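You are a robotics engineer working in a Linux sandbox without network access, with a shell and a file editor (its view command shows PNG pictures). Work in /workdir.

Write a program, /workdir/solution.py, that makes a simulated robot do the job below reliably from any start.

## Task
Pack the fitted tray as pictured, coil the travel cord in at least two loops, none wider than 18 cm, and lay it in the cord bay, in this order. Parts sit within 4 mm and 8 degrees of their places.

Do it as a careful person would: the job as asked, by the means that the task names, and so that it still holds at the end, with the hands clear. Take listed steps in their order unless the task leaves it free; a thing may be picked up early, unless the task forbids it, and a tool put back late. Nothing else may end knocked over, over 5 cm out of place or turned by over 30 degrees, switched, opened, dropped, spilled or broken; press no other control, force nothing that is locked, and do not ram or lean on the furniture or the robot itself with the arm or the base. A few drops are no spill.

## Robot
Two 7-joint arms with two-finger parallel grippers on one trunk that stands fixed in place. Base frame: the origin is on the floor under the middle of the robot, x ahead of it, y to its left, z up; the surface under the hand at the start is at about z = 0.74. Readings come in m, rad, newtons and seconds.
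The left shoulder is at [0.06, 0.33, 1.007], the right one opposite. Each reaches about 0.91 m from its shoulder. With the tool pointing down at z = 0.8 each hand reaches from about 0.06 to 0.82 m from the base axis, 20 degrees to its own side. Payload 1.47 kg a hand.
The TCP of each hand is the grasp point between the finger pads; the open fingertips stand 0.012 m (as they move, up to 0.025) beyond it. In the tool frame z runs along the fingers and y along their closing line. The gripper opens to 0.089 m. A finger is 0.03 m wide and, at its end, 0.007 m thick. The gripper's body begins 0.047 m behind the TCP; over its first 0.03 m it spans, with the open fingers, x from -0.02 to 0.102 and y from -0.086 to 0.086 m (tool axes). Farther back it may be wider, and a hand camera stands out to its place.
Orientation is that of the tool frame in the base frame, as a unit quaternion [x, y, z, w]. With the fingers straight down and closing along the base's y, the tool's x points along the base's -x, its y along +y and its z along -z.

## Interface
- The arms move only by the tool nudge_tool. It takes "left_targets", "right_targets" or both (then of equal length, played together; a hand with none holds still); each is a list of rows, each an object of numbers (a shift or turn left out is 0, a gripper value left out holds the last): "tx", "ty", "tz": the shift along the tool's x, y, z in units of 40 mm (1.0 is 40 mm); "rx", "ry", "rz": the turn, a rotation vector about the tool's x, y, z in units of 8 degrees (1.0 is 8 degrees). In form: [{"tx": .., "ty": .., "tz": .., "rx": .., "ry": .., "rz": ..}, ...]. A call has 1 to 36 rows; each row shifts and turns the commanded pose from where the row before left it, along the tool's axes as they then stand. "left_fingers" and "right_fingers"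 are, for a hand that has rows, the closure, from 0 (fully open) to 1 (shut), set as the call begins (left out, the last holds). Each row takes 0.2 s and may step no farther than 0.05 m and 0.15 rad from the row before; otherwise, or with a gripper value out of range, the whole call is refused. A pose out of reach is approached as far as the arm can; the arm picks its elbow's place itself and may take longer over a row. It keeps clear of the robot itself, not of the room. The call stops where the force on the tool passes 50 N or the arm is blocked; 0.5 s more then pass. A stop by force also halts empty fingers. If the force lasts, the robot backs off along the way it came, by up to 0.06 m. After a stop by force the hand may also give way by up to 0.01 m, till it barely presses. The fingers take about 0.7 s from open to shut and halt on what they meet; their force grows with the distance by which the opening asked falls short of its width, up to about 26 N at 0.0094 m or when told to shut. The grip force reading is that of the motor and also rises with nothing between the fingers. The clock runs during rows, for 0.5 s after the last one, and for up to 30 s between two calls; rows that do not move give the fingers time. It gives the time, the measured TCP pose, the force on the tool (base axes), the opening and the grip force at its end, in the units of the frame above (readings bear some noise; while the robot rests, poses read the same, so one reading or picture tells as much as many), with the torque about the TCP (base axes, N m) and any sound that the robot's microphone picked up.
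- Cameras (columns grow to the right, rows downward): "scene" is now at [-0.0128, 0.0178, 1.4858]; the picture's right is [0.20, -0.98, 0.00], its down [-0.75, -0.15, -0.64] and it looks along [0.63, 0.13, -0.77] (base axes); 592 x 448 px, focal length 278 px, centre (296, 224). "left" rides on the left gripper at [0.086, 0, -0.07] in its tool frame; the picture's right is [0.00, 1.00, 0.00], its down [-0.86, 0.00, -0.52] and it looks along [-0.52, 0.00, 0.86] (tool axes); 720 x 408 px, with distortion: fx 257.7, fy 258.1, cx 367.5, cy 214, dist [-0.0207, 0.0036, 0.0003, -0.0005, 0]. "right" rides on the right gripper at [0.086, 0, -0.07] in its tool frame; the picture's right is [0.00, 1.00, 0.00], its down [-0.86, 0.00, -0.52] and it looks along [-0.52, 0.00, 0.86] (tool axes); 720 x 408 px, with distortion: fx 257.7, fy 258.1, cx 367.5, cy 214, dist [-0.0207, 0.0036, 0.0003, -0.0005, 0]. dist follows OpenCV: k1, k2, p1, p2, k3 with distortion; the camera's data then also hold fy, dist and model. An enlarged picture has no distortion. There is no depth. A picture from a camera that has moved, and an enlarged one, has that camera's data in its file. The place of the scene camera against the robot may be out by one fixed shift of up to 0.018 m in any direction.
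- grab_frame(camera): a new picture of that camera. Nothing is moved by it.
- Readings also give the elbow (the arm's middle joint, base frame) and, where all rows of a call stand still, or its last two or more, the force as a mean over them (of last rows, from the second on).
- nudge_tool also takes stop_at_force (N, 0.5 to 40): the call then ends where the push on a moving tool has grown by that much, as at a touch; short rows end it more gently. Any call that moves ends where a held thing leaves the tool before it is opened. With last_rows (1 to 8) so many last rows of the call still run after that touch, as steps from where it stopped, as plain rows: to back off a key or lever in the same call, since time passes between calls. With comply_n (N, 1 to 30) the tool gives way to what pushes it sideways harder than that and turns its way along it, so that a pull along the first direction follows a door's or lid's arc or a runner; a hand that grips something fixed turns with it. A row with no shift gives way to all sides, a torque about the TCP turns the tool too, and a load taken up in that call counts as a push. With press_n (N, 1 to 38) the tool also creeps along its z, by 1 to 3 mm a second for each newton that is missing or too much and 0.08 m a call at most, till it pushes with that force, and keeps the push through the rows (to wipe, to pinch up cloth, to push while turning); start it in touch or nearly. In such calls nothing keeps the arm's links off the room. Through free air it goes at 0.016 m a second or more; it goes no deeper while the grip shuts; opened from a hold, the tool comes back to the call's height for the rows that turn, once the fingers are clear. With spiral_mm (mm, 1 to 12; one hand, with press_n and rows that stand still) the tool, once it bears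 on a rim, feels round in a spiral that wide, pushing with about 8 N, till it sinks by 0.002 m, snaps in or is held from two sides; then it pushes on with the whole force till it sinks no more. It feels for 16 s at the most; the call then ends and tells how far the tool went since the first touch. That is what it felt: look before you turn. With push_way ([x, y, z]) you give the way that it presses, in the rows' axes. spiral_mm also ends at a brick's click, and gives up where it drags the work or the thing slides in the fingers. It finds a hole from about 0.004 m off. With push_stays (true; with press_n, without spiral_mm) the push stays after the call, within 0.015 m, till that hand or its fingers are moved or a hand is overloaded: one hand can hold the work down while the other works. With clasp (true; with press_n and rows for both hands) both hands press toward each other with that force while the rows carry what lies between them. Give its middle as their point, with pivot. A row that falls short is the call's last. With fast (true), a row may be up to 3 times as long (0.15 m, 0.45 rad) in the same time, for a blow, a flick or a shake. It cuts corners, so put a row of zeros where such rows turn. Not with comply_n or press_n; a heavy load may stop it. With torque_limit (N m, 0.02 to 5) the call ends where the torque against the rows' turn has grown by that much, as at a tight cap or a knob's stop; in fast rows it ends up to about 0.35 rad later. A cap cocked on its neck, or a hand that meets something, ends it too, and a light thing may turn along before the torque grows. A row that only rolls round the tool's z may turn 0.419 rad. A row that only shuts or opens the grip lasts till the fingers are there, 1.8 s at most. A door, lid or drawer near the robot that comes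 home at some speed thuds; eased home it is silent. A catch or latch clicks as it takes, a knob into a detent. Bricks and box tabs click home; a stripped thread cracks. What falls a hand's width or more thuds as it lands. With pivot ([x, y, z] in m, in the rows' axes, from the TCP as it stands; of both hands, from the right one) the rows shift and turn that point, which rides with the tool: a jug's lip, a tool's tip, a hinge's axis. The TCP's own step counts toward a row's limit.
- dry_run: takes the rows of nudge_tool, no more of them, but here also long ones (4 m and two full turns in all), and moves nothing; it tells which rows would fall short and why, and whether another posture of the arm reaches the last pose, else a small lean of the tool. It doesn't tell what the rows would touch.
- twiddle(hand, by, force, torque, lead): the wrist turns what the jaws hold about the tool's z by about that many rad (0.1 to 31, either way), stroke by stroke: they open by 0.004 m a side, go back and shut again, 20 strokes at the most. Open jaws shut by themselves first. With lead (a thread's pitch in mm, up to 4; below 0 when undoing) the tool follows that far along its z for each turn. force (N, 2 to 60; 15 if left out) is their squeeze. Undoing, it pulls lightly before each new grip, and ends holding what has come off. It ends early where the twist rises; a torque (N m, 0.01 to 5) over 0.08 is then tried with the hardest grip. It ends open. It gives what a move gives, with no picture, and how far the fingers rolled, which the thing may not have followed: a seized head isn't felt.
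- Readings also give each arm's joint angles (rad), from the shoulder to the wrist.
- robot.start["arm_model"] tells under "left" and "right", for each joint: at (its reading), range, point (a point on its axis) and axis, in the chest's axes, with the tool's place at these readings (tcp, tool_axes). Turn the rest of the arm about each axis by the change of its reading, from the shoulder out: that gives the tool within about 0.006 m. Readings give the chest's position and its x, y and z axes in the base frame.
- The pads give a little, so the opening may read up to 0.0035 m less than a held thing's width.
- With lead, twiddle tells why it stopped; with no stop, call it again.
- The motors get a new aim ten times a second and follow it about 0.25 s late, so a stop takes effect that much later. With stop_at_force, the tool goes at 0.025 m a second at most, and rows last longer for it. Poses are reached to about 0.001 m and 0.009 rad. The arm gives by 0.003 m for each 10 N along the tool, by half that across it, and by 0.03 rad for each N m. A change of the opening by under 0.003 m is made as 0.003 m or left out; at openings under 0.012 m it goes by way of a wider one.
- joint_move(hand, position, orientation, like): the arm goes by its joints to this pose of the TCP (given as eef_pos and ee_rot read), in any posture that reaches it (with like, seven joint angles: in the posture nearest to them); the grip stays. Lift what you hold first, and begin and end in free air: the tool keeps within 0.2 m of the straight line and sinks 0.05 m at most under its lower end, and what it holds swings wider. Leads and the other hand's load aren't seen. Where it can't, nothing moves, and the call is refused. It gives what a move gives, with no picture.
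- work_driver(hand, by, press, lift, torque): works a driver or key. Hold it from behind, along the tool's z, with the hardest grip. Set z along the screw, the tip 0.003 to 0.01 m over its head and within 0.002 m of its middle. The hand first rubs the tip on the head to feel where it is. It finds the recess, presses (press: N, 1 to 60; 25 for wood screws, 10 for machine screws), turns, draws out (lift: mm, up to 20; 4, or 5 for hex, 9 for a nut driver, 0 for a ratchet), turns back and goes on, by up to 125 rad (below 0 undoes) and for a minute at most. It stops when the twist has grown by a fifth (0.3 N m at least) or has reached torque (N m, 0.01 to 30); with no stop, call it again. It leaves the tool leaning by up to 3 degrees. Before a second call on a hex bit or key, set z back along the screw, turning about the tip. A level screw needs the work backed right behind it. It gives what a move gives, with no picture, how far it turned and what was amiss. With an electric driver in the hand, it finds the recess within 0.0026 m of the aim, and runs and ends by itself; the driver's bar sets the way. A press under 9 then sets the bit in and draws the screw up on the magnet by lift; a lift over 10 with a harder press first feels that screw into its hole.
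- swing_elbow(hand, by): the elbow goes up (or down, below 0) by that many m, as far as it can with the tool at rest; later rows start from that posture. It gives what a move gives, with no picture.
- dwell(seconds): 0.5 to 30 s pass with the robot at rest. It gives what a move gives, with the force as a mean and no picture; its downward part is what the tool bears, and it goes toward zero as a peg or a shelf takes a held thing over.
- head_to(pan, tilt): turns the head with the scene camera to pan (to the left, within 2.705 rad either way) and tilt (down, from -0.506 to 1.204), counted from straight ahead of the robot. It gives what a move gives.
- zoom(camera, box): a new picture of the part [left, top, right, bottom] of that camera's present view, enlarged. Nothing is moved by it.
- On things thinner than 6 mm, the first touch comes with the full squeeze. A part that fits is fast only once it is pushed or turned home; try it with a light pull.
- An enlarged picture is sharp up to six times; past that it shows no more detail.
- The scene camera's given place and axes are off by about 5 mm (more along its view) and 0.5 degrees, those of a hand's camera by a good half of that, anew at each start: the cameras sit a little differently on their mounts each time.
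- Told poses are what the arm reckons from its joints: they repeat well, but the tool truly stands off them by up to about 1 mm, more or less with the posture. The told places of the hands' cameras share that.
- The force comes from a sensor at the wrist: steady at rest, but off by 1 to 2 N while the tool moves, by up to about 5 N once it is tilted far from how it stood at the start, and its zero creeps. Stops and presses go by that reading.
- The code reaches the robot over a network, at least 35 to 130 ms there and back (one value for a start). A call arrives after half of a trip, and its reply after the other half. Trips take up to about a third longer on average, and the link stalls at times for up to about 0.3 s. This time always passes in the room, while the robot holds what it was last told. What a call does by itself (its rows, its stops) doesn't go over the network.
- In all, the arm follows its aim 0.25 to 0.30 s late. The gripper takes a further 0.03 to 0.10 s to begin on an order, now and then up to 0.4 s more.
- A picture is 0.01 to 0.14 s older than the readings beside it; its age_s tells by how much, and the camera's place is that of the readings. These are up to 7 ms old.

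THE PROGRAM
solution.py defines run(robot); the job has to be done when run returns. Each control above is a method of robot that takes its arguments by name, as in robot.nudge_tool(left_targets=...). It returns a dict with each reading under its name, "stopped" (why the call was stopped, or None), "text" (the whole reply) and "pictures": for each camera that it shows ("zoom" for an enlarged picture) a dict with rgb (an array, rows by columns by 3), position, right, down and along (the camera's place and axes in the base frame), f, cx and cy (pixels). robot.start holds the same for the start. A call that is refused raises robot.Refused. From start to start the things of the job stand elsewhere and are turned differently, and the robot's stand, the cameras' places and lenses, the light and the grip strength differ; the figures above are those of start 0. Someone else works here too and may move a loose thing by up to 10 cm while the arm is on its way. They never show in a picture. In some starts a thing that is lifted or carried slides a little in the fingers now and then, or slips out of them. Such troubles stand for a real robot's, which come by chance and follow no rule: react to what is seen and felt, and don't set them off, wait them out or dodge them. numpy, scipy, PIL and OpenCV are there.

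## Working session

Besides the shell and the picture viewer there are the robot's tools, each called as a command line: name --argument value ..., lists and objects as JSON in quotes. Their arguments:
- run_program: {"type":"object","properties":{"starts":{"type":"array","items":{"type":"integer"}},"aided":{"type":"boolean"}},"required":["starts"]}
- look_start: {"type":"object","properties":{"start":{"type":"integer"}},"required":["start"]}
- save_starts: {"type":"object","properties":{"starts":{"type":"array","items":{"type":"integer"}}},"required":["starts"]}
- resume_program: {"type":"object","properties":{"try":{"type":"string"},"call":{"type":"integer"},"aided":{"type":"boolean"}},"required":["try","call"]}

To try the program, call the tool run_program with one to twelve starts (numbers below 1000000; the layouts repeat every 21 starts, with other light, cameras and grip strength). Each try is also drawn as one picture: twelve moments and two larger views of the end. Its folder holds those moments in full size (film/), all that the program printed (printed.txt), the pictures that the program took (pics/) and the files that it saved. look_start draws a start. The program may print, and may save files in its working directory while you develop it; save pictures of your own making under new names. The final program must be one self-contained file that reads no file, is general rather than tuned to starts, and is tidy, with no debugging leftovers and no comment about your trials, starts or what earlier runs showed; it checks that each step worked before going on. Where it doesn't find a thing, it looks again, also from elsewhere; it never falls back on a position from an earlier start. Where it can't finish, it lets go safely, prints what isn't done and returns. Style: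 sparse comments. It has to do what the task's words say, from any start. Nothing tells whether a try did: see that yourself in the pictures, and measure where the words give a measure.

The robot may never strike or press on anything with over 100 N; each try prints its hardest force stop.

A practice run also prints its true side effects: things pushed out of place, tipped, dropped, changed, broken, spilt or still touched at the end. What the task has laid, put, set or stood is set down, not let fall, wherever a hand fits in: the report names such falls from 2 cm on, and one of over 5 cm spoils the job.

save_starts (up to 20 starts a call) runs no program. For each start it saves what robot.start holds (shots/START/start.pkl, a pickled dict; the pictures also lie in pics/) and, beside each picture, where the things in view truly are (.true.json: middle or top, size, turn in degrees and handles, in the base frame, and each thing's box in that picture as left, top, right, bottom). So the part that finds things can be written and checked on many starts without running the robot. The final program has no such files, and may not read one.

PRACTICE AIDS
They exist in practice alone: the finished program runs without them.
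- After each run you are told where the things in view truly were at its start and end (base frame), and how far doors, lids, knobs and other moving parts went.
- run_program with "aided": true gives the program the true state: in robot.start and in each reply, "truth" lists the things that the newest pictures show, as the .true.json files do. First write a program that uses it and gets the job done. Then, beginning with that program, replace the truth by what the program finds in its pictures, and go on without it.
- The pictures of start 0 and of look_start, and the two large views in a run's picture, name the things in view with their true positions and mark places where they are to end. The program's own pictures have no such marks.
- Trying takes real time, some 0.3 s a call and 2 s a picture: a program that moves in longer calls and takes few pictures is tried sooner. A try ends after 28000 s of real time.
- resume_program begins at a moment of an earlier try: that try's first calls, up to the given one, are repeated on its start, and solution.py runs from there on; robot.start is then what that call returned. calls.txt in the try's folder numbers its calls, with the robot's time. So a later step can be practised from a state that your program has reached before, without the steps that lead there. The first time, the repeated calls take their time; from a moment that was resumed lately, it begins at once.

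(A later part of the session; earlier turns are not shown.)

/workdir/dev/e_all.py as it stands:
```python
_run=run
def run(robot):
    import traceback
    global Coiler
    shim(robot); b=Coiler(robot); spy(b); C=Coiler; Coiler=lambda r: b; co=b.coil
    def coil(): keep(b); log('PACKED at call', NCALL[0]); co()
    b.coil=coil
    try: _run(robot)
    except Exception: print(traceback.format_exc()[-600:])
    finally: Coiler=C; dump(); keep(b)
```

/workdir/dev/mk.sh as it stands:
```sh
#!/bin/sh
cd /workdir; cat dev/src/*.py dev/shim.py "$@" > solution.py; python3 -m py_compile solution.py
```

```bash
cd /workdir && cat dev/src/58_pack.py dev/src/90_main.py
```

```text
# ---------------------------------------------------------------- packing

PLACES = {  # x, y, height and yaw in the tray's frame
    "diffuser": (0.010, 0.048, 0.005, 0), "nozzle": (0.090, 0.150, 0.005, 90), "adapter": (0.090, 0.085, 0.005, 90),
    "spray": (0.090, 0.028, 0.005, 0), "cap": (0.090, 0.028, 0.0543, 0), "brush": (0.085, -0.096, 0.005, -90),
    "dryer": (-0.1106, 0.139, 0.041, 0)}
BAY = vec(-0.039, -0.098, FLOOR)
BAY_HALF = vec(0.080, 0.084)
SPARE_SPOTS = box_points((-0.18, -0.09, 0, 0.08), (-0.27, -0.34, -0.41), [TABLE])
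HOVER = 0.06
DRYER_DETOUR = vec((-0.125, 0.27, 0.81), (-0.245, 0.19, 0.81), (-0.245, -0.06, 0.81))  # draws its cord off the tray
OPENING = 0.013
FEELING = np.r_[[vec(0, 0, 0)], 0.003 * yawed(np.arange(6) * np.pi / 3)[:, :, 0]]
ANY = range(0, 360, 12)
HOLDS = {  # headings of the hand on the upright part, the width gripped, and how low the fingers go
    "diffuser": [(ANY, 0.051, 0.037)],
    "nozzle": [((90, 270), 0.056, 0.028)],
    "adapter": [((0, 180), 0.032, 0.027), ((90, 270), 0.038, 0.027)],
    "spray": [(ANY, 0.028, 0.022)],
    "cap": [(ANY, 0.028, 0.004)],
}
ROUGH_HOLDS = {"nozzle": [(ANY, 0.056, 0.003)], "adapter": [(ANY, 0.048, 0.012)]}  # good enough to fetch it
Plan = collections.namedtuple("Plan", "cost hand grip width goal twist")


def grip(pad, R, width, depth, cost):
    """The tool pose whose fingertips stand depth beyond the point pad, with the width gripped and its cost."""
    return frame(pad - R[:, 2] * (tip_depth(width) - depth), R), width, cost


def grips(name, rough=False):
    """Grips in the part's own frame."""
    def across(pad, yaws, rolls, width, depth):
        return [grip(pad, aim(yaw, pitch) @ turn([roll, 0, 0]), width, depth - 0.011 * abs(roll), 2 * abs(roll) + abs(pitch))
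                for yaw in yaws for pitch in np.radians([-12, 0, 12]) for roll in np.radians(rolls)]

    def upright(holds, extra):
        return [grip(UP * (low + 0.009 * np.cos(pitch) + 0.015 * abs(np.sin(pitch))) - short * yawed(yaw)[:, 0],
                     aim(yaw, pitch), width, 0.009, extra + 2 * pitch ** 2 + 200 * short)
                for yaws, width, low in holds for yaw in np.radians(yaws) for pitch in np.radians([-15, -8, *range(0, 61, 6)])
                for short in ((0, 0.005) if pitch > 0.7 else (0,))]

    if name == "dryer":
        return across(vec(0.054, 0, 0) + 0.058 * HANDLE_WAY, [heading(HANDLE_WAY)], range(-16, 17, 4), 0.0357, 0.011)
    if name == "brush":
        return across(vec(-0.015, 0, 0.0155), (0, np.pi), range(-36, 37, 4), 0.016, 0.009)
    return upright(HOLDS[name], 0) + upright(ROUGH_HOLDS.get(name, []) if rough else [], 0.7)


def lying_grips(name, T, yaws, pitches):
    """Grips from above across the body of a fallen part, in its own frame."""
    points, ways = np.concatenate(SHAPES[name]), []
    middle = moved(T, 0.45 * points[:, 2].max() * UP)
    for yaw, pitch, ahead, high in itertools.product(yaws, np.radians(pitches), (0, 0.005, 0.01), (0, 0.004, 0.008)):
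        R = aim(yaw, pitch)
        pad = middle + ahead * yawed(yaw)[:, 0] + high * UP
        G, width, cost = grip(pad, R, round(np.ptp(moved(T, points) @ R[:, 1]), 3), 0.009, 60 * (ahead + high))
        ways.append((np.linalg.solve(T, G), width, cost))
    return ways


def spun(T, angles):
    return [T @ frame(0, yawed(angle)) for angle in angles]


def effort(hand, relief, poses, gaps):
    """The cost of working at these tool poses (infinite if out of reach or too tight), and the turn of the wrist."""
    cost, wound = np.full(len(poses), np.inf), np.zeros(len(poses))
    for gap in np.unique(gaps):
        i = np.flatnonzero((gaps == gap) & (poses[:, 2, 2] < -0.3) & hand.chain.near_enough(poses[:, :3, 3], poses[:, :3, :3]))
        i = i[relief.hand(poses[i, :3, 3], poses[i, :3, :3], gap, 0.004) > 0.0012]
        if not len(i):
            continue
        p, R = poses[i, :3, 3], poses[i, :3, :3]
        tight = sum(relief.hand(p - 0.015 * R[:, :, 2], R, gap, r) < 0.002 for r in (0.008, 0.016, 0.028))
        q, miss = hand.chain.inverse(p + 0.002 * outward(hand, p), R)
        miss += hand.chain.inverse(p + HOVER * UP, R, q, 16)[1]
        stretch = np.minimum(hand.chain.inverse(p + 0.02 * outward(hand, p), R, q, 16)[1], 0.02)
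        fine = (miss < 0.001) & (np.abs(q[:, 6]) < 2.75) & (relief.arm(hand.chain.forward(q)[2]) > 0)
        cost[i] = np.where(fine, 0.3 * tight + 80 * stretch + 0.02 * q[:, 6] ** 2 + 0.3 * q[:, 4] ** 2, np.inf)
        wound[i] = np.sign(hand.chain.axes[0, 2]) * (q[:, 0] + q[:, 2] - q[:, 6])
    return cost, wound


class Packer(Surveyor):
    """Picks the parts up and sets them down."""

    cord_trails = True

    def plans(self, name, T, goals, ways):
        """Plans to take a part from T to one of the goals with one of the grips; the best first."""
        relief, (G, widths, costs) = self.room.relief(name), map(np.array, zip(*ways))
        found = []
        for hand in self.hands:
            take, before = effort(hand, relief, T @ G, widths + OPENING)
            best = np.argsort(take + costs)[:min(np.isfinite(take).sum(), 60)]
            for goal in goals if len(best) else ():
                leave, after = effort(hand, relief, goal @ G[best], widths[best] + 0.008)
                spin = after - before[best] + wrap(spin_of(goal[:3, :3] @ T[:3, :3].T) - after + before[best])
                total = take[best] + costs[best] + leave + 0.1 * spin ** 2
                found += [Plan(c, hand, G[i], widths[i], goal, s) for c, i, s in zip(total, best, spin) if np.isfinite(c)]
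        return sorted(found, key=lambda plan: plan.cost)

    def route(self, name, plan, start, end):
        """Tool poses that carry the part as low as may be between two tool poses, or None."""
        relief, hand, a, b = self.room.relief(name), plan.hand, start[:3, 3], end[:3, 3]
        load = moved(np.linalg.inv(plan.grip), np.concatenate(SHAPES[name])[::2])
        spin = plan.twist + wrap(spin_of(end[:3, :3] @ start[:3, :3].T) - plan.twist)
        tilt = rotvec(yawed(-spin) @ end[:3, :3] @ start[:3, :3].T)
        tumbling = np.linalg.norm(tilt) > 0.9
        lines = [[a, a + at * (b - a) + bow * unit(np.cross(UP, b - a)), b]
                 for bow in (0, 0.04, -0.04, 0.08, -0.08, 0.13, -0.13) for at in (0.3, 0.5, 0.7)]
        if name == "dryer" and self.cord_trails:
            lines = [[a, *from_tray(self.room.tray, DRYER_DETOUR), b]]
        ways = []
        for line in lines:
            p = resample(np.array(line), min(0.015, (np.linalg.norm(b - a) + 0.01) / (30 if tumbling else 4 + 4 * abs(spin))))
            u = np.linspace(0, 1, len(p))
            R = yawed(spin * u) @ turn(np.outer(u ** 2 if tumbling else np.minimum(3 * u, 1), tilt)) @ start[:3, :3]
            need = 0.012 - np.minimum(relief.above(p, R, load, 0.012), relief.hand(p, R, plan.width, 0.012))
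            lift = maximum_filter1d(need.clip(0.015), 5)
            ways.append((lift.mean() + lift.max() + 0.003 * len(p), p + np.outer(lift, UP), R))
        for _, p, R in sorted(ways, key=lambda way: way[0])[:8]:
            q, miss = hand.chain.inverse(p, R)
            if p[:, 2].max() < 1.0 and miss.max() < 0.001 and relief.arm(hand.chain.forward(q)[2]).min() > 0:
                return list(zip(p, R))
        return None

    def workable(self, name, T, plans):
        return next((plan for plan in plans[:12] if self.route(name, plan, T @ plan.grip, plan.goal @ plan.grip)), None)

    def upright_plans(self, name, T):
        """Plans that bring a part to its place, or else to the cord bay for a better grip."""
        twists, place = np.arange(0, 2 * np.pi, PERIODS.get(name, np.pi / 12)), self.place(name)
        plan = self.workable(name, T, self.plans(name, T, spun(place, twists), grips(name)))
        options, staged = [plan] if plan else [], np.linalg.norm(to_tray(self.room.tray, T[:3, 3]) - BAY) < 0.02
        if name == "dryer" or plan and (plan.cost < 1.5 or staged):
            return options
        for yaw in np.arange(0, PERIODS.get(name, 0.1), np.pi / 6):
            stop = frame(from_tray(self.room.tray, BAY), yawed(yaw))
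            onward = self.plans(name, stop, spun(place, twists), grips(name))
            if onward:
                options += [way._replace(cost=way.cost + 0.5 * onward[0].cost)
                            for way in self.plans(name, T, spun(stop, twists), grips(name, True))]
        return options

    def fallen_plans(self, name, T):
        """Plans that turn a fallen part toward upright on the bare table, or else lay it there for a better grip."""
        spots = np.r_[[moved(T, MIDDLES[name])], from_tray(self.room.tray, SPARE_SPOTS)] * [1, 1, 0] + TABLE * UP
        spots = spots[self.room.relief(name).at(spots, 0.04) < TABLE + 0.001]
        spots = spots[np.argsort(np.linalg.norm(spots - T[:3, 3], axis=1))[:3]]
        yaws = [heading(T[:3, 2])] if T[2, 2] > -0.85 else heading(T[:3, 0]) + np.arange(4) * np.pi / 2
        options = []
        for yaw in yaws:
            R = turn(-min(np.arccos(0.999 * T[2, 2]), np.pi / 2) * yawed(yaw)[:, 1]) @ T[:3, :3]
            goals = [grounded(name, Q @ R, spot) for spot in spots for Q in yawed(np.arange(8) * np.pi / 4)]
            options += self.plans(name, T, goals, lying_grips(name, T, [yaw], range(-34, -17, 4)))
        goals = [grounded(name, yawed(side - yaws[0]) @ T[:3, :3], spot) for spot in spots[1:] for side in (-np.pi / 2, np.pi / 2)]
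        ways = lying_grips(name, T, [yaws[0], yaws[0] + np.pi], range(-24, 49, 12))
        return options + [way._replace(cost=way.cost + 3) for way in self.plans(name, T, goals, ways)]

    def plan(self, name, T):
        options = self.fallen_plans(name, T) if name in FALLS and fallen(T) else self.upright_plans(name, T)
        plan = self.workable(name, T, sorted(options, key=lambda way: way.cost))
        if not plan:
            raise Trouble(f"the {name} cannot be reached")
        return plan

    def seated(self, name):
        T, place = self.room.parts[name], self.place(name)
        off = moved(T, MIDDLES[name]) - moved(place, MIDDLES[name])
        twist = wrap(spin_of(T[:3, :3] @ place[:3, :3].T), PERIODS[name]) if name in PERIODS else 0
        log("seated?", name, off * 1000, round(np.degrees(twist), 1))  #D
        return np.linalg.norm(off) < 0.0045 and abs(twist) < np.radians(7) and T[2, 2] > np.cos(np.radians(7))

    def pick(self, name, plan):
        """Close the hand on the part; gives the part's pose in the tool's axes."""
        hand, parts = plan.hand, self.room.parts
        tool, before = parts[name] @ plan.grip, parts[name]
        self.go(hand, tool[:3, 3] + HOVER * UP, tool[:3, :3])
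        hand.fingers(plan.width + OPENING)
        view = hand.look(moved(before, MIDDLES[name]), 0.2)
        if not self.confirm(name, [view]) or np.abs(parts[name] - before)[:3, 3].max() > 0.006:
            raise Trouble(f"the {name} has been moved")
        tool = parts[name] @ plan.grip
        p, R = tool[:3, 3], tool[:3, :3]
        near = p - 0.015 * R[:, 2]
        hand.move(vec(*near[:2], hand.p[2]), R)
        if hand.follow([(near, R), (p, R)], stop_at_force=6):
            self.upset.add(name)
            hand.move(hand.p + HOVER * UP)
            raise Trouble(f"the fingers met something beside the {name}")
        hand.fingers(0)
        log("gripped", name, hand.side, round(hand.gap, 4), plan.width, (hand.p - p) * 1000, hand.read("gripper_force"))  #D
        if not 0.62 * plan.width < hand.gap < plan.width + 0.004:
            self.upset.add(name)
            self.release(hand, plan.width + OPENING)
            raise Trouble(f"the grip on the {name} is wrong")
        held = np.linalg.solve(frame(hand.p, hand.R), parts[name])
        held[1, 3] = np.linalg.inv(plan.grip)[1, 3]
        return held

    def release(self, hand, gap):
        hand.fingers(gap)
        back = hand.p - 0.015 * hand.R[:, 2]
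        hand.follow([(back, hand.R), (back + (HOVER - 0.015) * UP, hand.R)])

    def in_hand(self, name, hand, held):
        """The held part's pose in the tool's axes as the camera sees it, and the score."""
        tool = frame(hand.p, hand.R)
        view = hand.look(moved(tool @ held, MIDDLES[name]), 0.16)
        T, score = best_fit(name, [tool @ held], [view], vec(0.004, 0.001, 0.004, 0, 0.1, 0), (5, 3, 2, 1.5, 1.5), about=tool)
        return np.linalg.solve(tool, T), score

    def carry(self, name, hand, poses, **options):
        """Move with a part in the hand, and notice if it is lost."""
        parts = self.room.parts
        held = np.linalg.solve(frame(hand.p, hand.R), parts[name])
        stop = hand.follow(poses, **options)
        parts[name] = frame(hand.p, hand.R) @ held
        if hand.gap < 0.004 or "left the tool" in (stop or ""):
            log("LOST", name, stop, hand.gap, parts[name][:3, 3])  #D
            middle = moved(parts[name], MIDDLES[name])
            parts[name] = grounded(name, parts[name][:3, :3], vec(*middle[:2], FLOOR if self.room.on_tray(middle) else TABLE))
            self.upset.add(name)
            hand.move(hand.p + HOVER * UP)
            raise Trouble(f"the {name} slipped out of the fingers")
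        return stop

    def convey(self, name, plan, route):
        """Carry a part along its route. If it slides till it hangs by a thinner place, put it back."""
        hand, start, before, gap = plan.hand, (plan.hand.p, plan.hand.R), self.room.parts[name], plan.hand.gap
        stage = 2 if name == "spray" else len(route)
        for i in range(0, len(route), stage):
            stop = self.carry(name, hand, route[i:i + stage])
            if stop or hand.gap < gap - 0.005:
                log("SLID", name, stop, hand.gap)  #D
                done = route[:i + 1 + np.argmin([np.linalg.norm(p - hand.p) for p, _ in route[i:i + stage]])]
                self.carry(name, hand, [(p + 0.04 * UP, R) for p, R in done[::-1]])
                self.carry(name, hand, [start], step=0.004, stop_at_force=4)
                self.room.parts[name] = before
                self.upset.add(name)
                self.release(hand, plan.width + OPENING)
                raise Trouble(f"the {name} had to be put back")

    def set_down(self, name, plan, held):
        """Lower the part by touch; where it bears on a rim, try a little to the side."""
        hand, tool = plan.hand, plan.goal @ np.linalg.inv(held)
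        p, R, high = tool[:3, 3], tool[:3, :3], []
        for shift in [*FEELING, None]:
            at = p + (FEELING[np.argmin(np.array(high) - 0.002 * (np.arange(len(high)) == 0))] if shift is None else shift)
            self.carry(name, hand, [(vec(*at[:2], max(hand.p[2] + 0.004 * bool(high), p[2] + 0.02)), R), (at + 0.02 * UP, R)], stop_at_force=6)
            self.carry(name, hand, [(at - 0.004 * UP, R)], step=0.002, stop_at_force=4)
            high.append(hand.p[2] - p[2])
            log("down", (hand.p - p) * 1000, hand.read("wrist_force"))  #D
            if high[-1] < 0.0055:
                break
        if name == "cap" and plan.goal[2, 3] > RIM:
            for force in (16, 24):
                self.carry(name, hand, [(hand.p - 0.012 * UP, R)], step=0.001, stop_at_force=force)
                log("push", force, (hand.p - p) * 1000, hand.read("wrist_force"))  #D
                if hand.p[2] - p[2] < high[-1] - 0.0011:
                    break
            hand.move(vec(*at[:2], hand.p[2] + 0.0005), R)

    def transfer(self, name, plan):
        hand, parts = plan.hand, self.room.parts
        unsteady = fallen(parts[name])
        held = self.pick(name, plan)
        first, score = self.in_hand(name, hand, held)
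        log("first", (first - held)[:3, 3] * 1000, np.degrees(rotvec(first[:3, :3] @ held[:3, :3].T)), round(score, 2))  #D
        route = self.route(name, plan, frame(hand.p, hand.R), plan.goal @ np.linalg.inv(held))
        if route is None:
            self.release(hand, plan.width + OPENING)
            raise Trouble(f"there is no way for the {name}")
        self.convey(name, plan, route[:1] + route[1::2] + route[-1:])
        log("carried", "lift", round(max(p[2] for p, _ in route) - route[0][0][2], 3), round(hand.gap, 4), hand.read("wrist_force"))  #D
        second, score = self.in_hand(name, hand, first)
        log("second", (second - first)[:3, 3] * 1000, np.degrees(rotvec(second[:3, :3] @ first[:3, :3].T)), round(score, 2))  #D
        slide = second @ np.linalg.inv(first)
        if np.abs(second - first)[:3, 3].max() > 0.0035 or np.linalg.norm(rotvec(slide[:3, :3])) > 0.08:
            held = slide @ held
        self.set_down(name, plan, held)
        self.cord_trails &= name != "dryer"
        parts[name] = plan.goal
        if unsteady:
            self.upset.add(name)
        self.release(hand, plan.width + 0.008)

    def pack(self, name):
        for _ in range(9):
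            try:
                T = self.locate(name)
                if self.seated(name):
                    return
                plan = self.plan(name, T)
                log("plan", name, plan.hand.side, round(plan.cost, 2), "tilt", round(np.degrees(np.arccos(-0.9999 * (T @ plan.grip)[2, 2]))), "spin", round(np.degrees(plan.twist)), plan.goal[:3, 3])  #D
                self.transfer(name, plan)
            except Trouble as trouble:
                print(trouble)
        raise Trouble(f"the {name} is not in its place")

    def check_parts(self, names):
        """Look the packed parts over, and put right what has shifted."""
        views = self.tour(self.right, self.room.tray, RIGHT_TRAY) + self.tour(self.left, self.room.tray, LEFT_TRAY)
        self.refit_tray(views)
        for name in names:
            if not (self.confirm(name, views) and self.seated(name)):
                self.pack(name)


# ---------------------------------------------------------------- the job

def withdraw(bench):
    """Set down whatever a hand still holds, and take both hands clear."""
    for hand in bench.hands:
        try:
            if hand.gap > 0.0025 and hand.read("gripper_force") > 15:
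                hand.move(vec(*hand.p[:2], PLUG_GRIP), step=0.005, stop_at_force=4)
                bench.release(hand, hand.gap + OPENING)
            bench.park(hand)
        except Trouble as trouble:
            print(trouble)


def run(robot):
    bench, done = Coiler(robot), []
    try:
        bench.survey()
        for name in ORDER:
            bench.pack(name)
            done.append(name)
        bench.coil()
        bench.tidy_coil()
        done.append("cord")
        bench.check_parts([name for name in ORDER if name != "spray"])
        print("The tray is packed and the cord is coiled in its bay.")
    except Trouble as trouble:
        print(f"Stopped because {trouble}. Not done:", ", ".join(n for n in [*ORDER, "cord"] if n not in done) or "the last check")
    finally:
        withdraw(bench)
```

```bash
cd /workdir && sed -n 1,215p dev/src/62_coil.py
```

```text
# ---------------------------------------------------------------- coiling the cord

# The cord is springy, so no twist may stay in it. Its plug is first led round to lie across it; this ring is pinched
# shut and turned once more round, which makes the second loop. Both loops are then carried into the bay together.
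# Keys of a stroke: x, y in the tray's frame, z, then the heading, bank and pitch of the cord in the grip.
STRETCH = vec((-0.225, -0.66, 1.0, -80), (-0.175, -0.61, 0.90, -60), (-0.005, -0.45, 0.80, 10), (0.055, -0.40, 0.79, 40))
AROUND = vec((0.095, -0.36, 0.80, 60), (0.055, -0.23, 0.82, 130), (-0.065, -0.17, 0.83, 200), (-0.145, -0.2, 0.81, 245),
             (-0.23, -0.2, 0.795, 250), (-0.33, -0.228, 0.785, 244))
RAISED = vec(-0.205, -0.30, 0.88, -85)
ROUND_AGAIN = vec((-0.2, -0.35, 0.91, 75), (-0.125, -0.35, 0.83, 80), (-0.138, -0.276, 0.825, 112), (-0.176, -0.21, 0.825, 142),
                  (-0.22, -0.16, 0.82, 168), (-0.25, -0.125, 0.81, 185), (-0.25, -0.125, 0.79, 185))
OVER_WALL = vec((-0.205, -0.09, 0.84, 205, 15, 15), (-0.18, -0.095, 0.895, 215, 14, 28), (-0.15, -0.10, 0.922, 240, 14, 32),
                (-0.12, -0.10, 0.93, 280, 14, 38), (-0.085, -0.10, 0.928, 320, 10, 38), (-0.072, -0.11, 0.905, 337, 5, 30),
                (-0.072, -0.12, 0.86, 337, 5, 18))
SWEEP = vec((-0.075, -0.11, 0.9, 337, 10, 30), (-0.08, -0.095, 0.93, 330, 25, 38), (-0.04, -0.08, 0.935, 337, 28, 35),
            (-0.05, -0.1, 0.91, 337, 15, 28))
INTO_BAY = vec((-0.073, -0.144, 0.815, 338, 0, 8), (-0.074, -0.152, 0.777, 339, 0, 0))
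BAY_RIM = resample(vec((-0.124, -0.01, RIM), (-0.124, -0.187, RIM), (0.046, -0.187, RIM), (0.046, -0.01, RIM)), 0.002)
OVER_BAY = [((-0.04, -0.16, 0.27), (-0.04, -0.17), 90), ((-0.14, -0.15, 0.27), (-0.05, -0.17), 90),
            ((0.03, -0.15, 0.27), (-0.04, -0.17), 90), ((-0.07, -0.1, 0.27), (-0.12, -0.1), 0)]
LEAD, PINCH_AT, TAIL = 0.19, 0.627, 0.053  # from the dryer to the first and to the second loop, and from that to the plug
WATCH = ((-0.16, 0.18, 0.195), (-0.17, -0.07, 0.04), 75)
PLUG_GRIP = TABLE + 0.026
STACKED = 0.0053  # the opening at which the strands lie one above the other, so that each is clamped
WORKING = ((0.014, 0.2), (0.02, -0.2), (0.014, 0), (0.026, 0.3), (0.02, -0.3), (0.032, 0))  # openings and turns that settle them
WRIST_PLAY = 160
OVER_CORD = [((-0.205, -0.36, 0.38), (-0.205, -0.36), 90), ((-0.005, -0.16, 0.38), (-0.105, -0.13), 90),
             ((-0.275, -0.16, 0.38), (-0.205, -0.11), 90), ((-0.175, -0.01, 0.38), (-0.175, 0.02), 90)]
Crossing = collections.namedtuple("Crossing", "first tail point heading angle")


def crossing(cord):
    """Where the cord's end lies across it, or None."""
    fine = resample(cord, 0.002)
    s, angle = np.linspace(0, CORD_LENGTH, len(fine)), headings(fine)
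    apart = np.linalg.norm(fine[:, None, :2] - fine[:, :2], axis=2)
    apart[(s[:, None] > s - 0.25) | (s < 0.8) | (s[:, None] < 0.35)] = 1
    i, j = np.unravel_index(apart.argmin(), apart.shape)
    between = angle[i] - angle[j] + 360
    if apart[i, j] < 0.004 and 10 < between < 130:
        return Crossing(s[i], CORD_LENGTH - s[j], (fine[i] + fine[j]) / 2, angle[i] - between / 2, between)
    return None


def leaned(hand, p, R):
    """The same attitude, tipped outward as far as the arm needs to reach the point."""
    way, angle = outward(hand, p), np.radians(np.arange(0, 45, 0.5))
    far, high = (p - hand.chain.shoulder) @ way, p[2] - hand.chain.shoulder[2]
    wrist = np.hypot(far - 0.247 * np.sin(angle) - 0.076 * np.cos(angle), high + 0.247 * np.cos(angle) - 0.076 * np.sin(angle))
    more = angle[(wrist < 0.638).argmax()] - np.arcsin(R[:, 2] @ way)
    return turn(max(more, 0) * np.clip((far - 0.55) / 0.07, 0, 1) * np.cross(way, UP)) @ R


class Coiler(Packer):
    """Coils the cord with the right hand; back tells whether the tool's x points back along the cord."""

    wound = None  # the plug's heading with all the turns that it has been given
    left_at = None  # where the cord's end was last let go

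    def pose(self, key, back):
        p, (course, bank, pitch) = from_tray(self.room.tray, key[:3]), np.radians(np.r_[key, 0, 0][3:6])
        R = Rot.from_euler("ZYX", [self.room.tray[2] + course, -pitch, bank]).as_matrix()
        R = leaned(self.right, p, R @ aim(np.pi * back))
        return p - 0.022 * (R[:, 2] + UP), R

    def key(self, point, course):
        return np.r_[to_tray(self.room.tray, point), course - np.degrees(self.room.tray[2])]

    def stroke(self, keys, back=True, wound=360):
        """Carry the cord through the keys; the plug is wound by so much more than the cord in the grip."""
        hand, keys, poses = self.right, [np.r_[key, 0, 0][:6] for key in keys], []
        for a, b in zip(keys, keys[1:]):
            n = int(max(np.linalg.norm(b[:3] - a[:3]) / 0.022, np.linalg.norm(b[3:] - a[3:]) / 7)) + 1
            poses += [(self.pose(key, back), key[3]) for key in np.linspace(a, b, n + 1)[1:]]
        stop = hand.follow([pose for pose, _ in poses])
        log("stroke", stop, keys[-1][:4], (hand.p - poses[-1][0][0]) * 1000, np.degrees(np.linalg.norm(rotvec(hand.R.T @ poses[-1][0][1]))).round(1), hand.read("joint angles").round(2), hand.gap)  #D
        self.wound = wound + min(poses, key=lambda entry: np.linalg.norm(entry[0][0] - hand.p))[1]
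        self.left_at = hand.p
        if hand.gap < 0.0025:
            raise Trouble("the cord slipped out of the fingers")
        if stop:
            raise Trouble(f"the hand with the cord was {stop}")

    def line(self, views, search=LOOSE, length=CORD_LENGTH, hidden=None):
        """Trace the cord; hidden holds, for each view, the pieces of what stands before it."""
        dryer, brush = self.room.parts["dryer"], placed("brush", self.place("brush"))
        root = moved(dryer, vec(0.054, 0, 0) + 0.136 * HANDLE_WAY)
        maps = [cord_evidence(view, search, [*brush, *pieces]) for view, pieces in zip(views, hidden or [[]] * len(views))]
        return trace_cord(views, maps, root, dryer[:3, :3] @ HANDLE_WAY, self.room.tray, search, length)

    def trace(self):
        """The cord's line and the plug's pose."""
        self.right.fingers(0)
        views = self.tour(self.right, self.room.tray, OVER_CORD)
        cord, support = self.line(views)
        plug = self.find_plug(cord[-1], views)
        self.wound = headings(cord)[-1] if self.wound is None else self.wound
        log("trace", support.mean().round(2), support.min().round(2), "end", to_tray(self.room.tray, cord[-1]), headings(cord)[-1].round(), self.course(plug).round(), *[np.array([x]).ravel() for x in crossing(cord) or ()]); np.save(f"trace_{TAG[0]}.npy", cord)  #D
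        return cord, plug

    def find_plug(self, near, views=None):
        """Look for the plug near a point, then where it was left, then all over the table."""
        def open_ground(spots):
            at = to_tray(self.room.tray, spots)[:, :2]
            return spots[~self.room.on_tray(spots) | (np.abs(at - BAY[:2]) < BAY_HALF).all(1)]

        def around(point, reach, views=None):
            spots = point * [1, 1, 0] + box_points(*[np.arange(-reach, reach, 0.004)] * 2, [TABLE])
            spots[self.room.on_tray(spots), 2] = FLOOR
            spots = open_ground(spots)
            return find("plug", views or self.tour(self.right, point, ROUND, 0.3), spots) if len(spots) else (None, 0)

        plug, score = around(near, 0.06, views) if views else (None, 0)
        if score < 0.35:
            plug, score = around(near, 0.06)
        if score < 0.33 and self.left_at is not None:
            plug, score = around(self.left_at, 0.13)
        for stops in (OVER_CORD, RIGHT_SIDE, FRONT):
            if score < 0.33:
                log("plug not found", round(score, 2))  #D
                views = self.tour(self.right, self.room.tray, stops)
                plug, score = around(find("plug", views, open_ground(self.spots(views)))[0][:3, 3], 0.02)
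        if score < 0.33:
            raise Trouble("the plug is nowhere to be seen")
        log("plug at", to_tray(self.room.tray, plug[:3, 3]), np.degrees(heading(plug[:3, 0])).round(), round(score, 2))  #D
        return plug

    def course(self, plug):
        return self.wound + np.degrees(wrap(heading(plug[:3, 0]) - np.radians(self.wound)))

    def take_plug(self, plug, back):
        """Grip the plug; gives the key of the grip."""
        hand, gap = self.right, 0.038 if self.room.on_tray(plug[:3, 3]) else 0.05
        for height in (HOVER, 0):
            key = self.key(vec(*(plug[:3, 3] - 0.006 * plug[:3, 0])[:2], plug[2, 3] + 0.017), self.course(plug))
            p, R = self.pose(key, back)
            if height:
                self.go(hand, p + height * UP, R)
                hand.fingers(gap)
                fit, score = best_fit("plug", [plug], [hand.look(plug[:3, 3], 0.16)], vec(0.004, 0.004, 0, 0, 0, 0.1), (5, 3, 2, 1.5))
                log("plug", (fit - plug)[:3, 3] * 1000, round(score, 2))  #D
                if score < 0.25:
                    raise Trouble("the plug has been moved")
                plug = fit
        if Relief(stamp(np.zeros_like(self.room.seen), self.room.tray_pieces())).hand(p, R, gap, 0) < -0.002:
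            raise Trouble("the plug lies too near a wall of the tray")
        hand.move(p + 0.025 * UP, R)
        hand.move(p, R, stop_at_force=6)
        if hand.p[2] > p[2] + 0.007 or not 0.015 < hand.fingers(0) < 0.036:
            self.release(hand, gap)
            raise Trouble("the grip on the plug is wrong")
        return key

    def lead(self, plug, keys, back):
        """Take the plug through the keys and set it down under the last."""
        hand = self.right
        first = self.take_plug(plug, back)
        last = vec(*keys[-1][:2], PLUG_GRIP + 0.0005, keys[-1][3])
        self.stroke([first, first + vec(0, 0, 0.025, 0), *keys, last + vec(0, 0, 0.012, 0)], back, 0)
        if hand.gap < 0.012:
            raise Trouble("the plug slid through the fingers")
        hand.move(*self.pose(last, back), step=0.002, stop_at_force=3)
        for gap in (0.029, 0.033, 0.04, 0.05, 0.065):
            hand.fingers(gap)
        hand.move(hand.p + 0.025 * UP, step=0.004)
        hand.move(hand.p + 0.05 * UP)
        hand.fingers(0)

    def straight_course(self, point):
        """The heading of the cord at which the wrist is in the middle of its range."""
        return np.degrees(heading(point - self.right.chain.shoulder)) + 9

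    def unwind(self):
        """Turn the plug back, grip by grip, till the cord has no loops; gives the plug's pose."""
        for i in range(5):
            TAG[0] = f"a{i}"  #D
            _, plug = self.trace()
            course = self.course(plug)
            turned = course - self.straight_course(plug[:3, 3])
            if abs(turned) < WRIST_PLAY:
                return plug
            way, half_turns = np.sign(turned), np.ceil((abs(turned) - WRIST_PLAY) / 180)
            spot = vec(-0.2, -0.42, 0.82)
            end = way * max(way * self.straight_course(from_tray(self.room.tray, spot)) + 180 * half_turns - WRIST_PLAY, 0)
            log("unwind", course, half_turns, end)  #D
            above = self.key(vec(*plug[:2, 3], 0.92), course)
            self.lead(plug, [above, vec(-0.22, -0.55, 0.97, (course + 3 * end) / 4), vec(*spot, end)], half_turns % 2)
        raise Trouble("the cord stays twisted")

    def make_loop(self):
        """Lay the cord's end across it; gives the crossing."""
        self.lead(self.unwind(), STRETCH, False)
        TAG[0] = "b"  #D
        self.lead(self.find_plug(from_tray(self.room.tray, STRETCH[-1, :3])), AROUND, True)
        for i in range(4):
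            TAG[0] = f"c{i}"  #D
            cord, plug = self.trace()
            cross = crossing(cord)
            if cross and abs(cross.first - PINCH_AT) < 0.015 and abs(cross.tail - TAIL) < 0.012:
                return cross
            if np.linalg.norm(cord[-1] - plug[:3, 3]) > 0.08 or headings(cord)[-1] < 150:
                break
            shift = (cord[round(PINCH_AT / CORD_STEP)] - cord[round((CORD_LENGTH - TAIL) / CORD_STEP)]) * [1, 1, 0]
            log("shift", shift)  #D
            self.lead(plug, [self.key(plug[:3, 3] - 0.006 * plug[:3, 0] + shift + 0.035 * UP, self.course(plug))], True)
        raise Trouble("the cord does not stay in a loop")

    def gather(self, p, R):
        """Find the table with the open fingers, and shut them along it toward p till the strands are clamped."""
        hand, above = self.right, self.right.p
        for wider in (min(hand.gap + 0.018, FULL_GAP), None):
            hand.move(vec(*above[:2], TABLE + tip_depth(hand.gap) - 0.004), R, step=0.001, stop_at_force=3)
            ground = hand.p[2] - tip_depth(hand.gap)
            log("touch", round(ground, 4))  #D
            if wider is None or ground < TABLE + 0.0032:
```

```bash
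cd /workdir && sed -n 216,430p dev/src/62_coil.py
```

```text
                break
            hand.move(hand.p + 0.006 * UP)
            hand.fingers(wider)
        for gap in [*np.arange(hand.gap - 0.01, 0.011, -0.01), 0]:
            hand.move(vec(*p[:2], ground + tip_depth(max(gap, 0.005)) + 0.0002), R, right_fingers=1 - gap / FULL_GAP)
        p, working = hand.p, itertools.cycle(WORKING)
        for _ in range(12):
            if hand.fingers(0) < 0.0025:
                raise Trouble("the fingers missed the cord")
            log("pinch", hand.gap, hand.read("gripper_force"))  #D
            if hand.gap < STACKED and hand.read("gripper_force") > 20:
                return
            gap, twist = (hand.gap + 0.0032, 0) if hand.gap < STACKED + 0.0005 else next(working)
            log("work", gap, twist)  #D
            hand.move(p, yawed(twist) @ R, right_fingers=1 - gap / FULL_GAP)
        hand.fingers(0)

    def pinch(self, cross):
        """Grip both strands at the crossing, with the wrist flipped so that it can turn on afterwards."""
        hand = self.right
        key = self.key(vec(*cross.point[:2], TABLE + tip_depth(0.005)), cross.heading)
        p, R = self.pose(key, True)
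        q, _ = hand.chain.inverse(p + 0.16 * UP, R @ yawed(np.pi))
        q[0, 4:6] = 2.9, -q[0, 5]
        hand.jump(p + 0.16 * UP, R, hand.chain.inverse(p + 0.16 * UP, R, q, 100, 0.35)[0][0])
        hand.fingers(0.072)
        hand.move(p + 0.003 * UP, R)
        self.gather(p, R)
        return key

    def swap_wrist(self, p, R, q):
        """Go over to another posture of the wrist in small steps, the TCP on a straight line."""
        hand = self.right
        start, angles = hand.p, hand.read("joint angles")
        for u in np.linspace(0, 1, 11)[1:]:
            step = angles + u * (q - angles)
            for _ in range(10):
                tcp, tool, points, axes = hand.chain.forward(step)
                step[[0, 1, 3]] += np.linalg.solve(np.cross(axes[0], tcp[0] - points[0])[[0, 1, 3]].T, start + u * (p - start) - tcp[0])
            hand.jump(tcp[0], tool[0], step)

    def watch(self, length):
        """The first stretch of the cord, seen from both hands."""
        hand, middle = self.right, from_tray(self.room.tray, vec(-0.16, -0.06, 0.77))
        in_the_way = [hand.p + piece @ hand.R.T for piece in hand_pieces(hand.gap)]
        return self.line([self.left.look(middle, 0.3), hand.look()], LIFTED, length, [in_the_way, []])[0]

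    def lead_round(self, key):
        """Lead the pinched ring round to the cord's first stretch."""
        hand = self.right
        self.stroke([key, key + vec(0, 0, 0.04, 0), RAISED])
        p, R = self.pose(ROUND_AGAIN[0], True)
        self.swap_wrist(p, R, hand.chain.inverse(p, R)[0][0])
        eye, target, facing = WATCH
        centre = vec(*self.room.tray[:2], TABLE)
        self.travel(self.left, *viewpoint(centre + eye, centre + target, np.radians(facing)))
        TAG[0] = "w"  #D
        self.stroke(ROUND_AGAIN)
        return ROUND_AGAIN[-1]

    def regrip(self, key):
        """Set the ring down on the cord's first stretch and grip them together; gives the key reached."""
        hand, course = self.right, ROUND_AGAIN[-1, 3]
        inward = yawed(np.radians(course))[:, 1]
        for z in (0.785, 0.777):
            cord = self.watch(LEAD + 0.01)
            last, key = key, self.key(vec(*cord[round(LEAD / CORD_STEP), :2], z) - 0.018 * inward, course)
            log("lower", key * [1000, 1000, 1000, 1], ((cord[16::3] - hand.p) @ hand.R * 1000).round().astype(int).tolist())  #D
            if np.abs(key[:2] - [-0.215, -0.085]).max() > 0.06:
                raise Trouble("the cord does not leave the dryer as it should")
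            self.stroke([last, key])
        for u in (0.2, 0.4, 0.7, 1):
            p, R = self.pose(key + u * vec(*0.016 * inward, 12), True)
            hand.move(p, R, right_fingers=1 - 0.054 * u / FULL_GAP)
        hand.move(p + 0.007 * R[:, 1], R, right_fingers=1 - 0.068 / FULL_GAP)
        key += vec(*0.016 * inward, 12)
        self.watch(0.02)  #D
        self.gather(p, R)
        key[2] = hand.p[2]
        raised = vec(*(key[:2] + [0.012, -0.008]), 0.80, 200, 15)
        self.stroke([key, raised])
        return raised

    def take_lead(self, key):
        """Regrip till the cord's first stretch is seen to rise with the fingers."""
        hand = self.right
        for _ in range(3):
            key = self.regrip(key)
            lead = (self.watch(LEAD) - hand.p) @ hand.R
            log("lead", lead[np.abs(lead[:, 0] - 0.03).argmin()] * 1000, np.abs(lead[:, 0] - 0.03).argmin(), hand.gap)  #D
            if lead[np.abs(lead[:, 0] - 0.03).argmin(), 2] < 0.038:
                return key
        raise Trouble("the fingers do not get the cord's first stretch")

    def open_and_rise(self, gaps):
        hand = self.right
        for gap in gaps:
            hand.fingers(gap)
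        hand.move(hand.p + 0.03 * UP, step=0.004)
        hand.move(hand.p + 0.09 * UP)

    def strays(self):
        """Whether a strand hangs on the outer side of the fingers."""
        hand = self.right
        view = hand.look()
        ground = view.on_plane(np.argwhere(cord_evidence(view, COILED, []) > 0.75)[:, ::-1].astype(float), RIM) - hand.p
        outer = (ground @ hand.R[:, 1] < -0.03) & (np.linalg.norm(ground[:, :2], axis=1) < 0.16)
        log("strays", outer.sum())  #D
        return outer.sum() > 120

    def stow(self, key):
        """Carry the coil into the bay, and let go only if no loop has been left outside."""
        self.park(self.left)
        keys = [key, *OVER_WALL]
        for _ in range(3):
            self.stroke(keys)
            if not self.strays():
                self.stroke([OVER_WALL[-1], *INTO_BAY])
                self.right.look()  #D
                self.open_and_rise((0.012, 0.018, 0.026))
                return
            keys = [OVER_WALL[-1], *SWEEP, OVER_WALL[-1]]
        self.stroke([*OVER_WALL[::-1], key])
        raise Trouble("a loop will not follow into the bay")

    def inspect_coil(self):
        """The line of the coiled cord, with the views that show it."""
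        self.right.fingers(0)
        for shift in (0, vec(0.012, 0.02, 0)):
            views = self.tour(self.right, self.room.tray + shift, OVER_BAY, 0.4)
            self.refit_tray(views)
            cord, support = self.line(views, COILED)
            turns = np.ptp(headings(cord)[[0, -1]]) / 360
            log("coiled?", support.mean().round(2), support.min().round(2), "turns", turns.round(2), np.array(loop_widths(cord)), "z", cord[:, 2].mean().round(3), cord[20:, 2].max().round(3), to_tray(self.room.tray, cord[-1]), "out", self.overhang(cord).max().round(4), self.overhang(cord).argmax()); np.save(f"trace_{TAG[0]}.npy", cord)  #D
            if support.mean() > 0.72 and support.min() > 0.2 and turns > 2:
                return cord, views
        raise Trouble("the cord is not seen to lie in two loops")

    def overhang(self, cord):
        """How far each point of the cord stands out of the bay, which is open toward the dryer's handle."""
        at = to_tray(self.room.tray, cord)[:, :2]
        out = np.abs(at - BAY[:2]) - BAY_HALF
        out[(at[:, 0] < -0.06) & (at[:, 1] > BAY[1]), 1] = 0
        return out.max(1)

    def riding(self, cord, views):
        """What lies on the bay's walls, as a point, its heading and the opening that takes it; or None."""
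        out = self.overhang(cord)
        out[(cord[:, 2] < RIM + 0.001) & (out < 0.009)] = 0
        if out.max() > 0.0025:
            return cord[out.argmax()], headings(cord)[out.argmax()], 0.026
        rim = from_tray(self.room.tray, BAY_RIM)
        under = gaussian_filter1d(covered(views, rim).astype(float), 3)
        if under.max() > 0.4:
            course = headings(rim)[under.argmax()]
            return rim[under.argmax()] + 0.009 * yawed(np.radians(course))[:, 1], course, 0.05
        return None

    def tuck(self, point, course, gap):
        """Take a strand or the plug off the bay's wall, inward and down."""
        hand, straight = self.right, self.straight_course(point)
        key = self.key(vec(*point[:2], RIM), straight + wrap(course - straight, 180))
        p, R = self.pose(key, False)
        key[2] += RIM + 0.001 - (p + hand_points(0.01)[0] @ R.T)[:, 2].min()
        p, R = self.pose(key, False)
        self.go(hand, p + HOVER * UP, R)
        hand.fingers(gap)
        hand.move(p + 0.015 * UP, R)
        hand.move(p, R, stop_at_force=4)
        width, inset = hand.fingers(0), gap / 2 + 0.003
        log("tuck", key, gap, (hand.p - p) * 1000, hand.gap)  #D
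        key[:2] = BAY[:2] + np.clip(key[:2] - BAY[:2], inset - BAY_HALF, BAY_HALF - inset)
        hand.follow([(hand.p + 0.004 * UP, R), self.pose(key + vec(0, 0, 0.004, 0), False)], step=0.006)
        hand.move(hand.p - (RIM - FLOOR - 0.004) * UP, step=0.002, stop_at_force=3)
        self.open_and_rise([max(width + 0.006, 0.013)])

    def tidy_coil(self):
        """Check the coil, and tuck in what stands out."""
        for tucks in range(5):
            TAG[0] = f"z{tucks}"  #D
            cord, views = self.inspect_coil()
            rider = self.riding(cord, views)
            if rider is None or tucks == 4:
                break
            self.tuck(*rider)
        if rider is not None:
            raise Trouble("a strand still lies on the bay's wall")
        if max(loop_widths(cord), default=1) > 0.18:
            raise Trouble("a loop is too wide")

    def drop_cord(self):
        """Set down what the right hand may still hold, and bring its wrist back to the usual posture."""
        hand = self.right
        if 0.0025 < hand.gap < 0.036 and hand.read("gripper_force") > 3:
            hand.move(vec(*hand.p[:2], PLUG_GRIP), step=0.005, stop_at_force=3)
            self.open_and_rise((hand.gap + 0.008, hand.gap + 0.02))
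        if abs(hand.read("joint angles")[4]) > 1.5:
            p, R = self.pose(ROUND_AGAIN[0], True)
            hand.move(vec(*hand.p[:2], p[2]))
            self.swap_wrist(p, R, hand.chain.inverse(p, R)[0][0])

    def coil(self):
        for _ in range(5):
            try:
                self.stow(self.take_lead(self.lead_round(self.pinch(self.make_loop()))))
                return
            except Trouble as trouble:
                print(trouble)
                log("TROUBLE", trouble, NCALL[0])  #D
                self.drop_cord()
        raise Trouble("the cord could not be coiled")
```

```bash
cd /workdir && cp -r dev/src dev/src_1000 && sh dev/mk.sh dev/e_all.py
```

```text
(no output)
```

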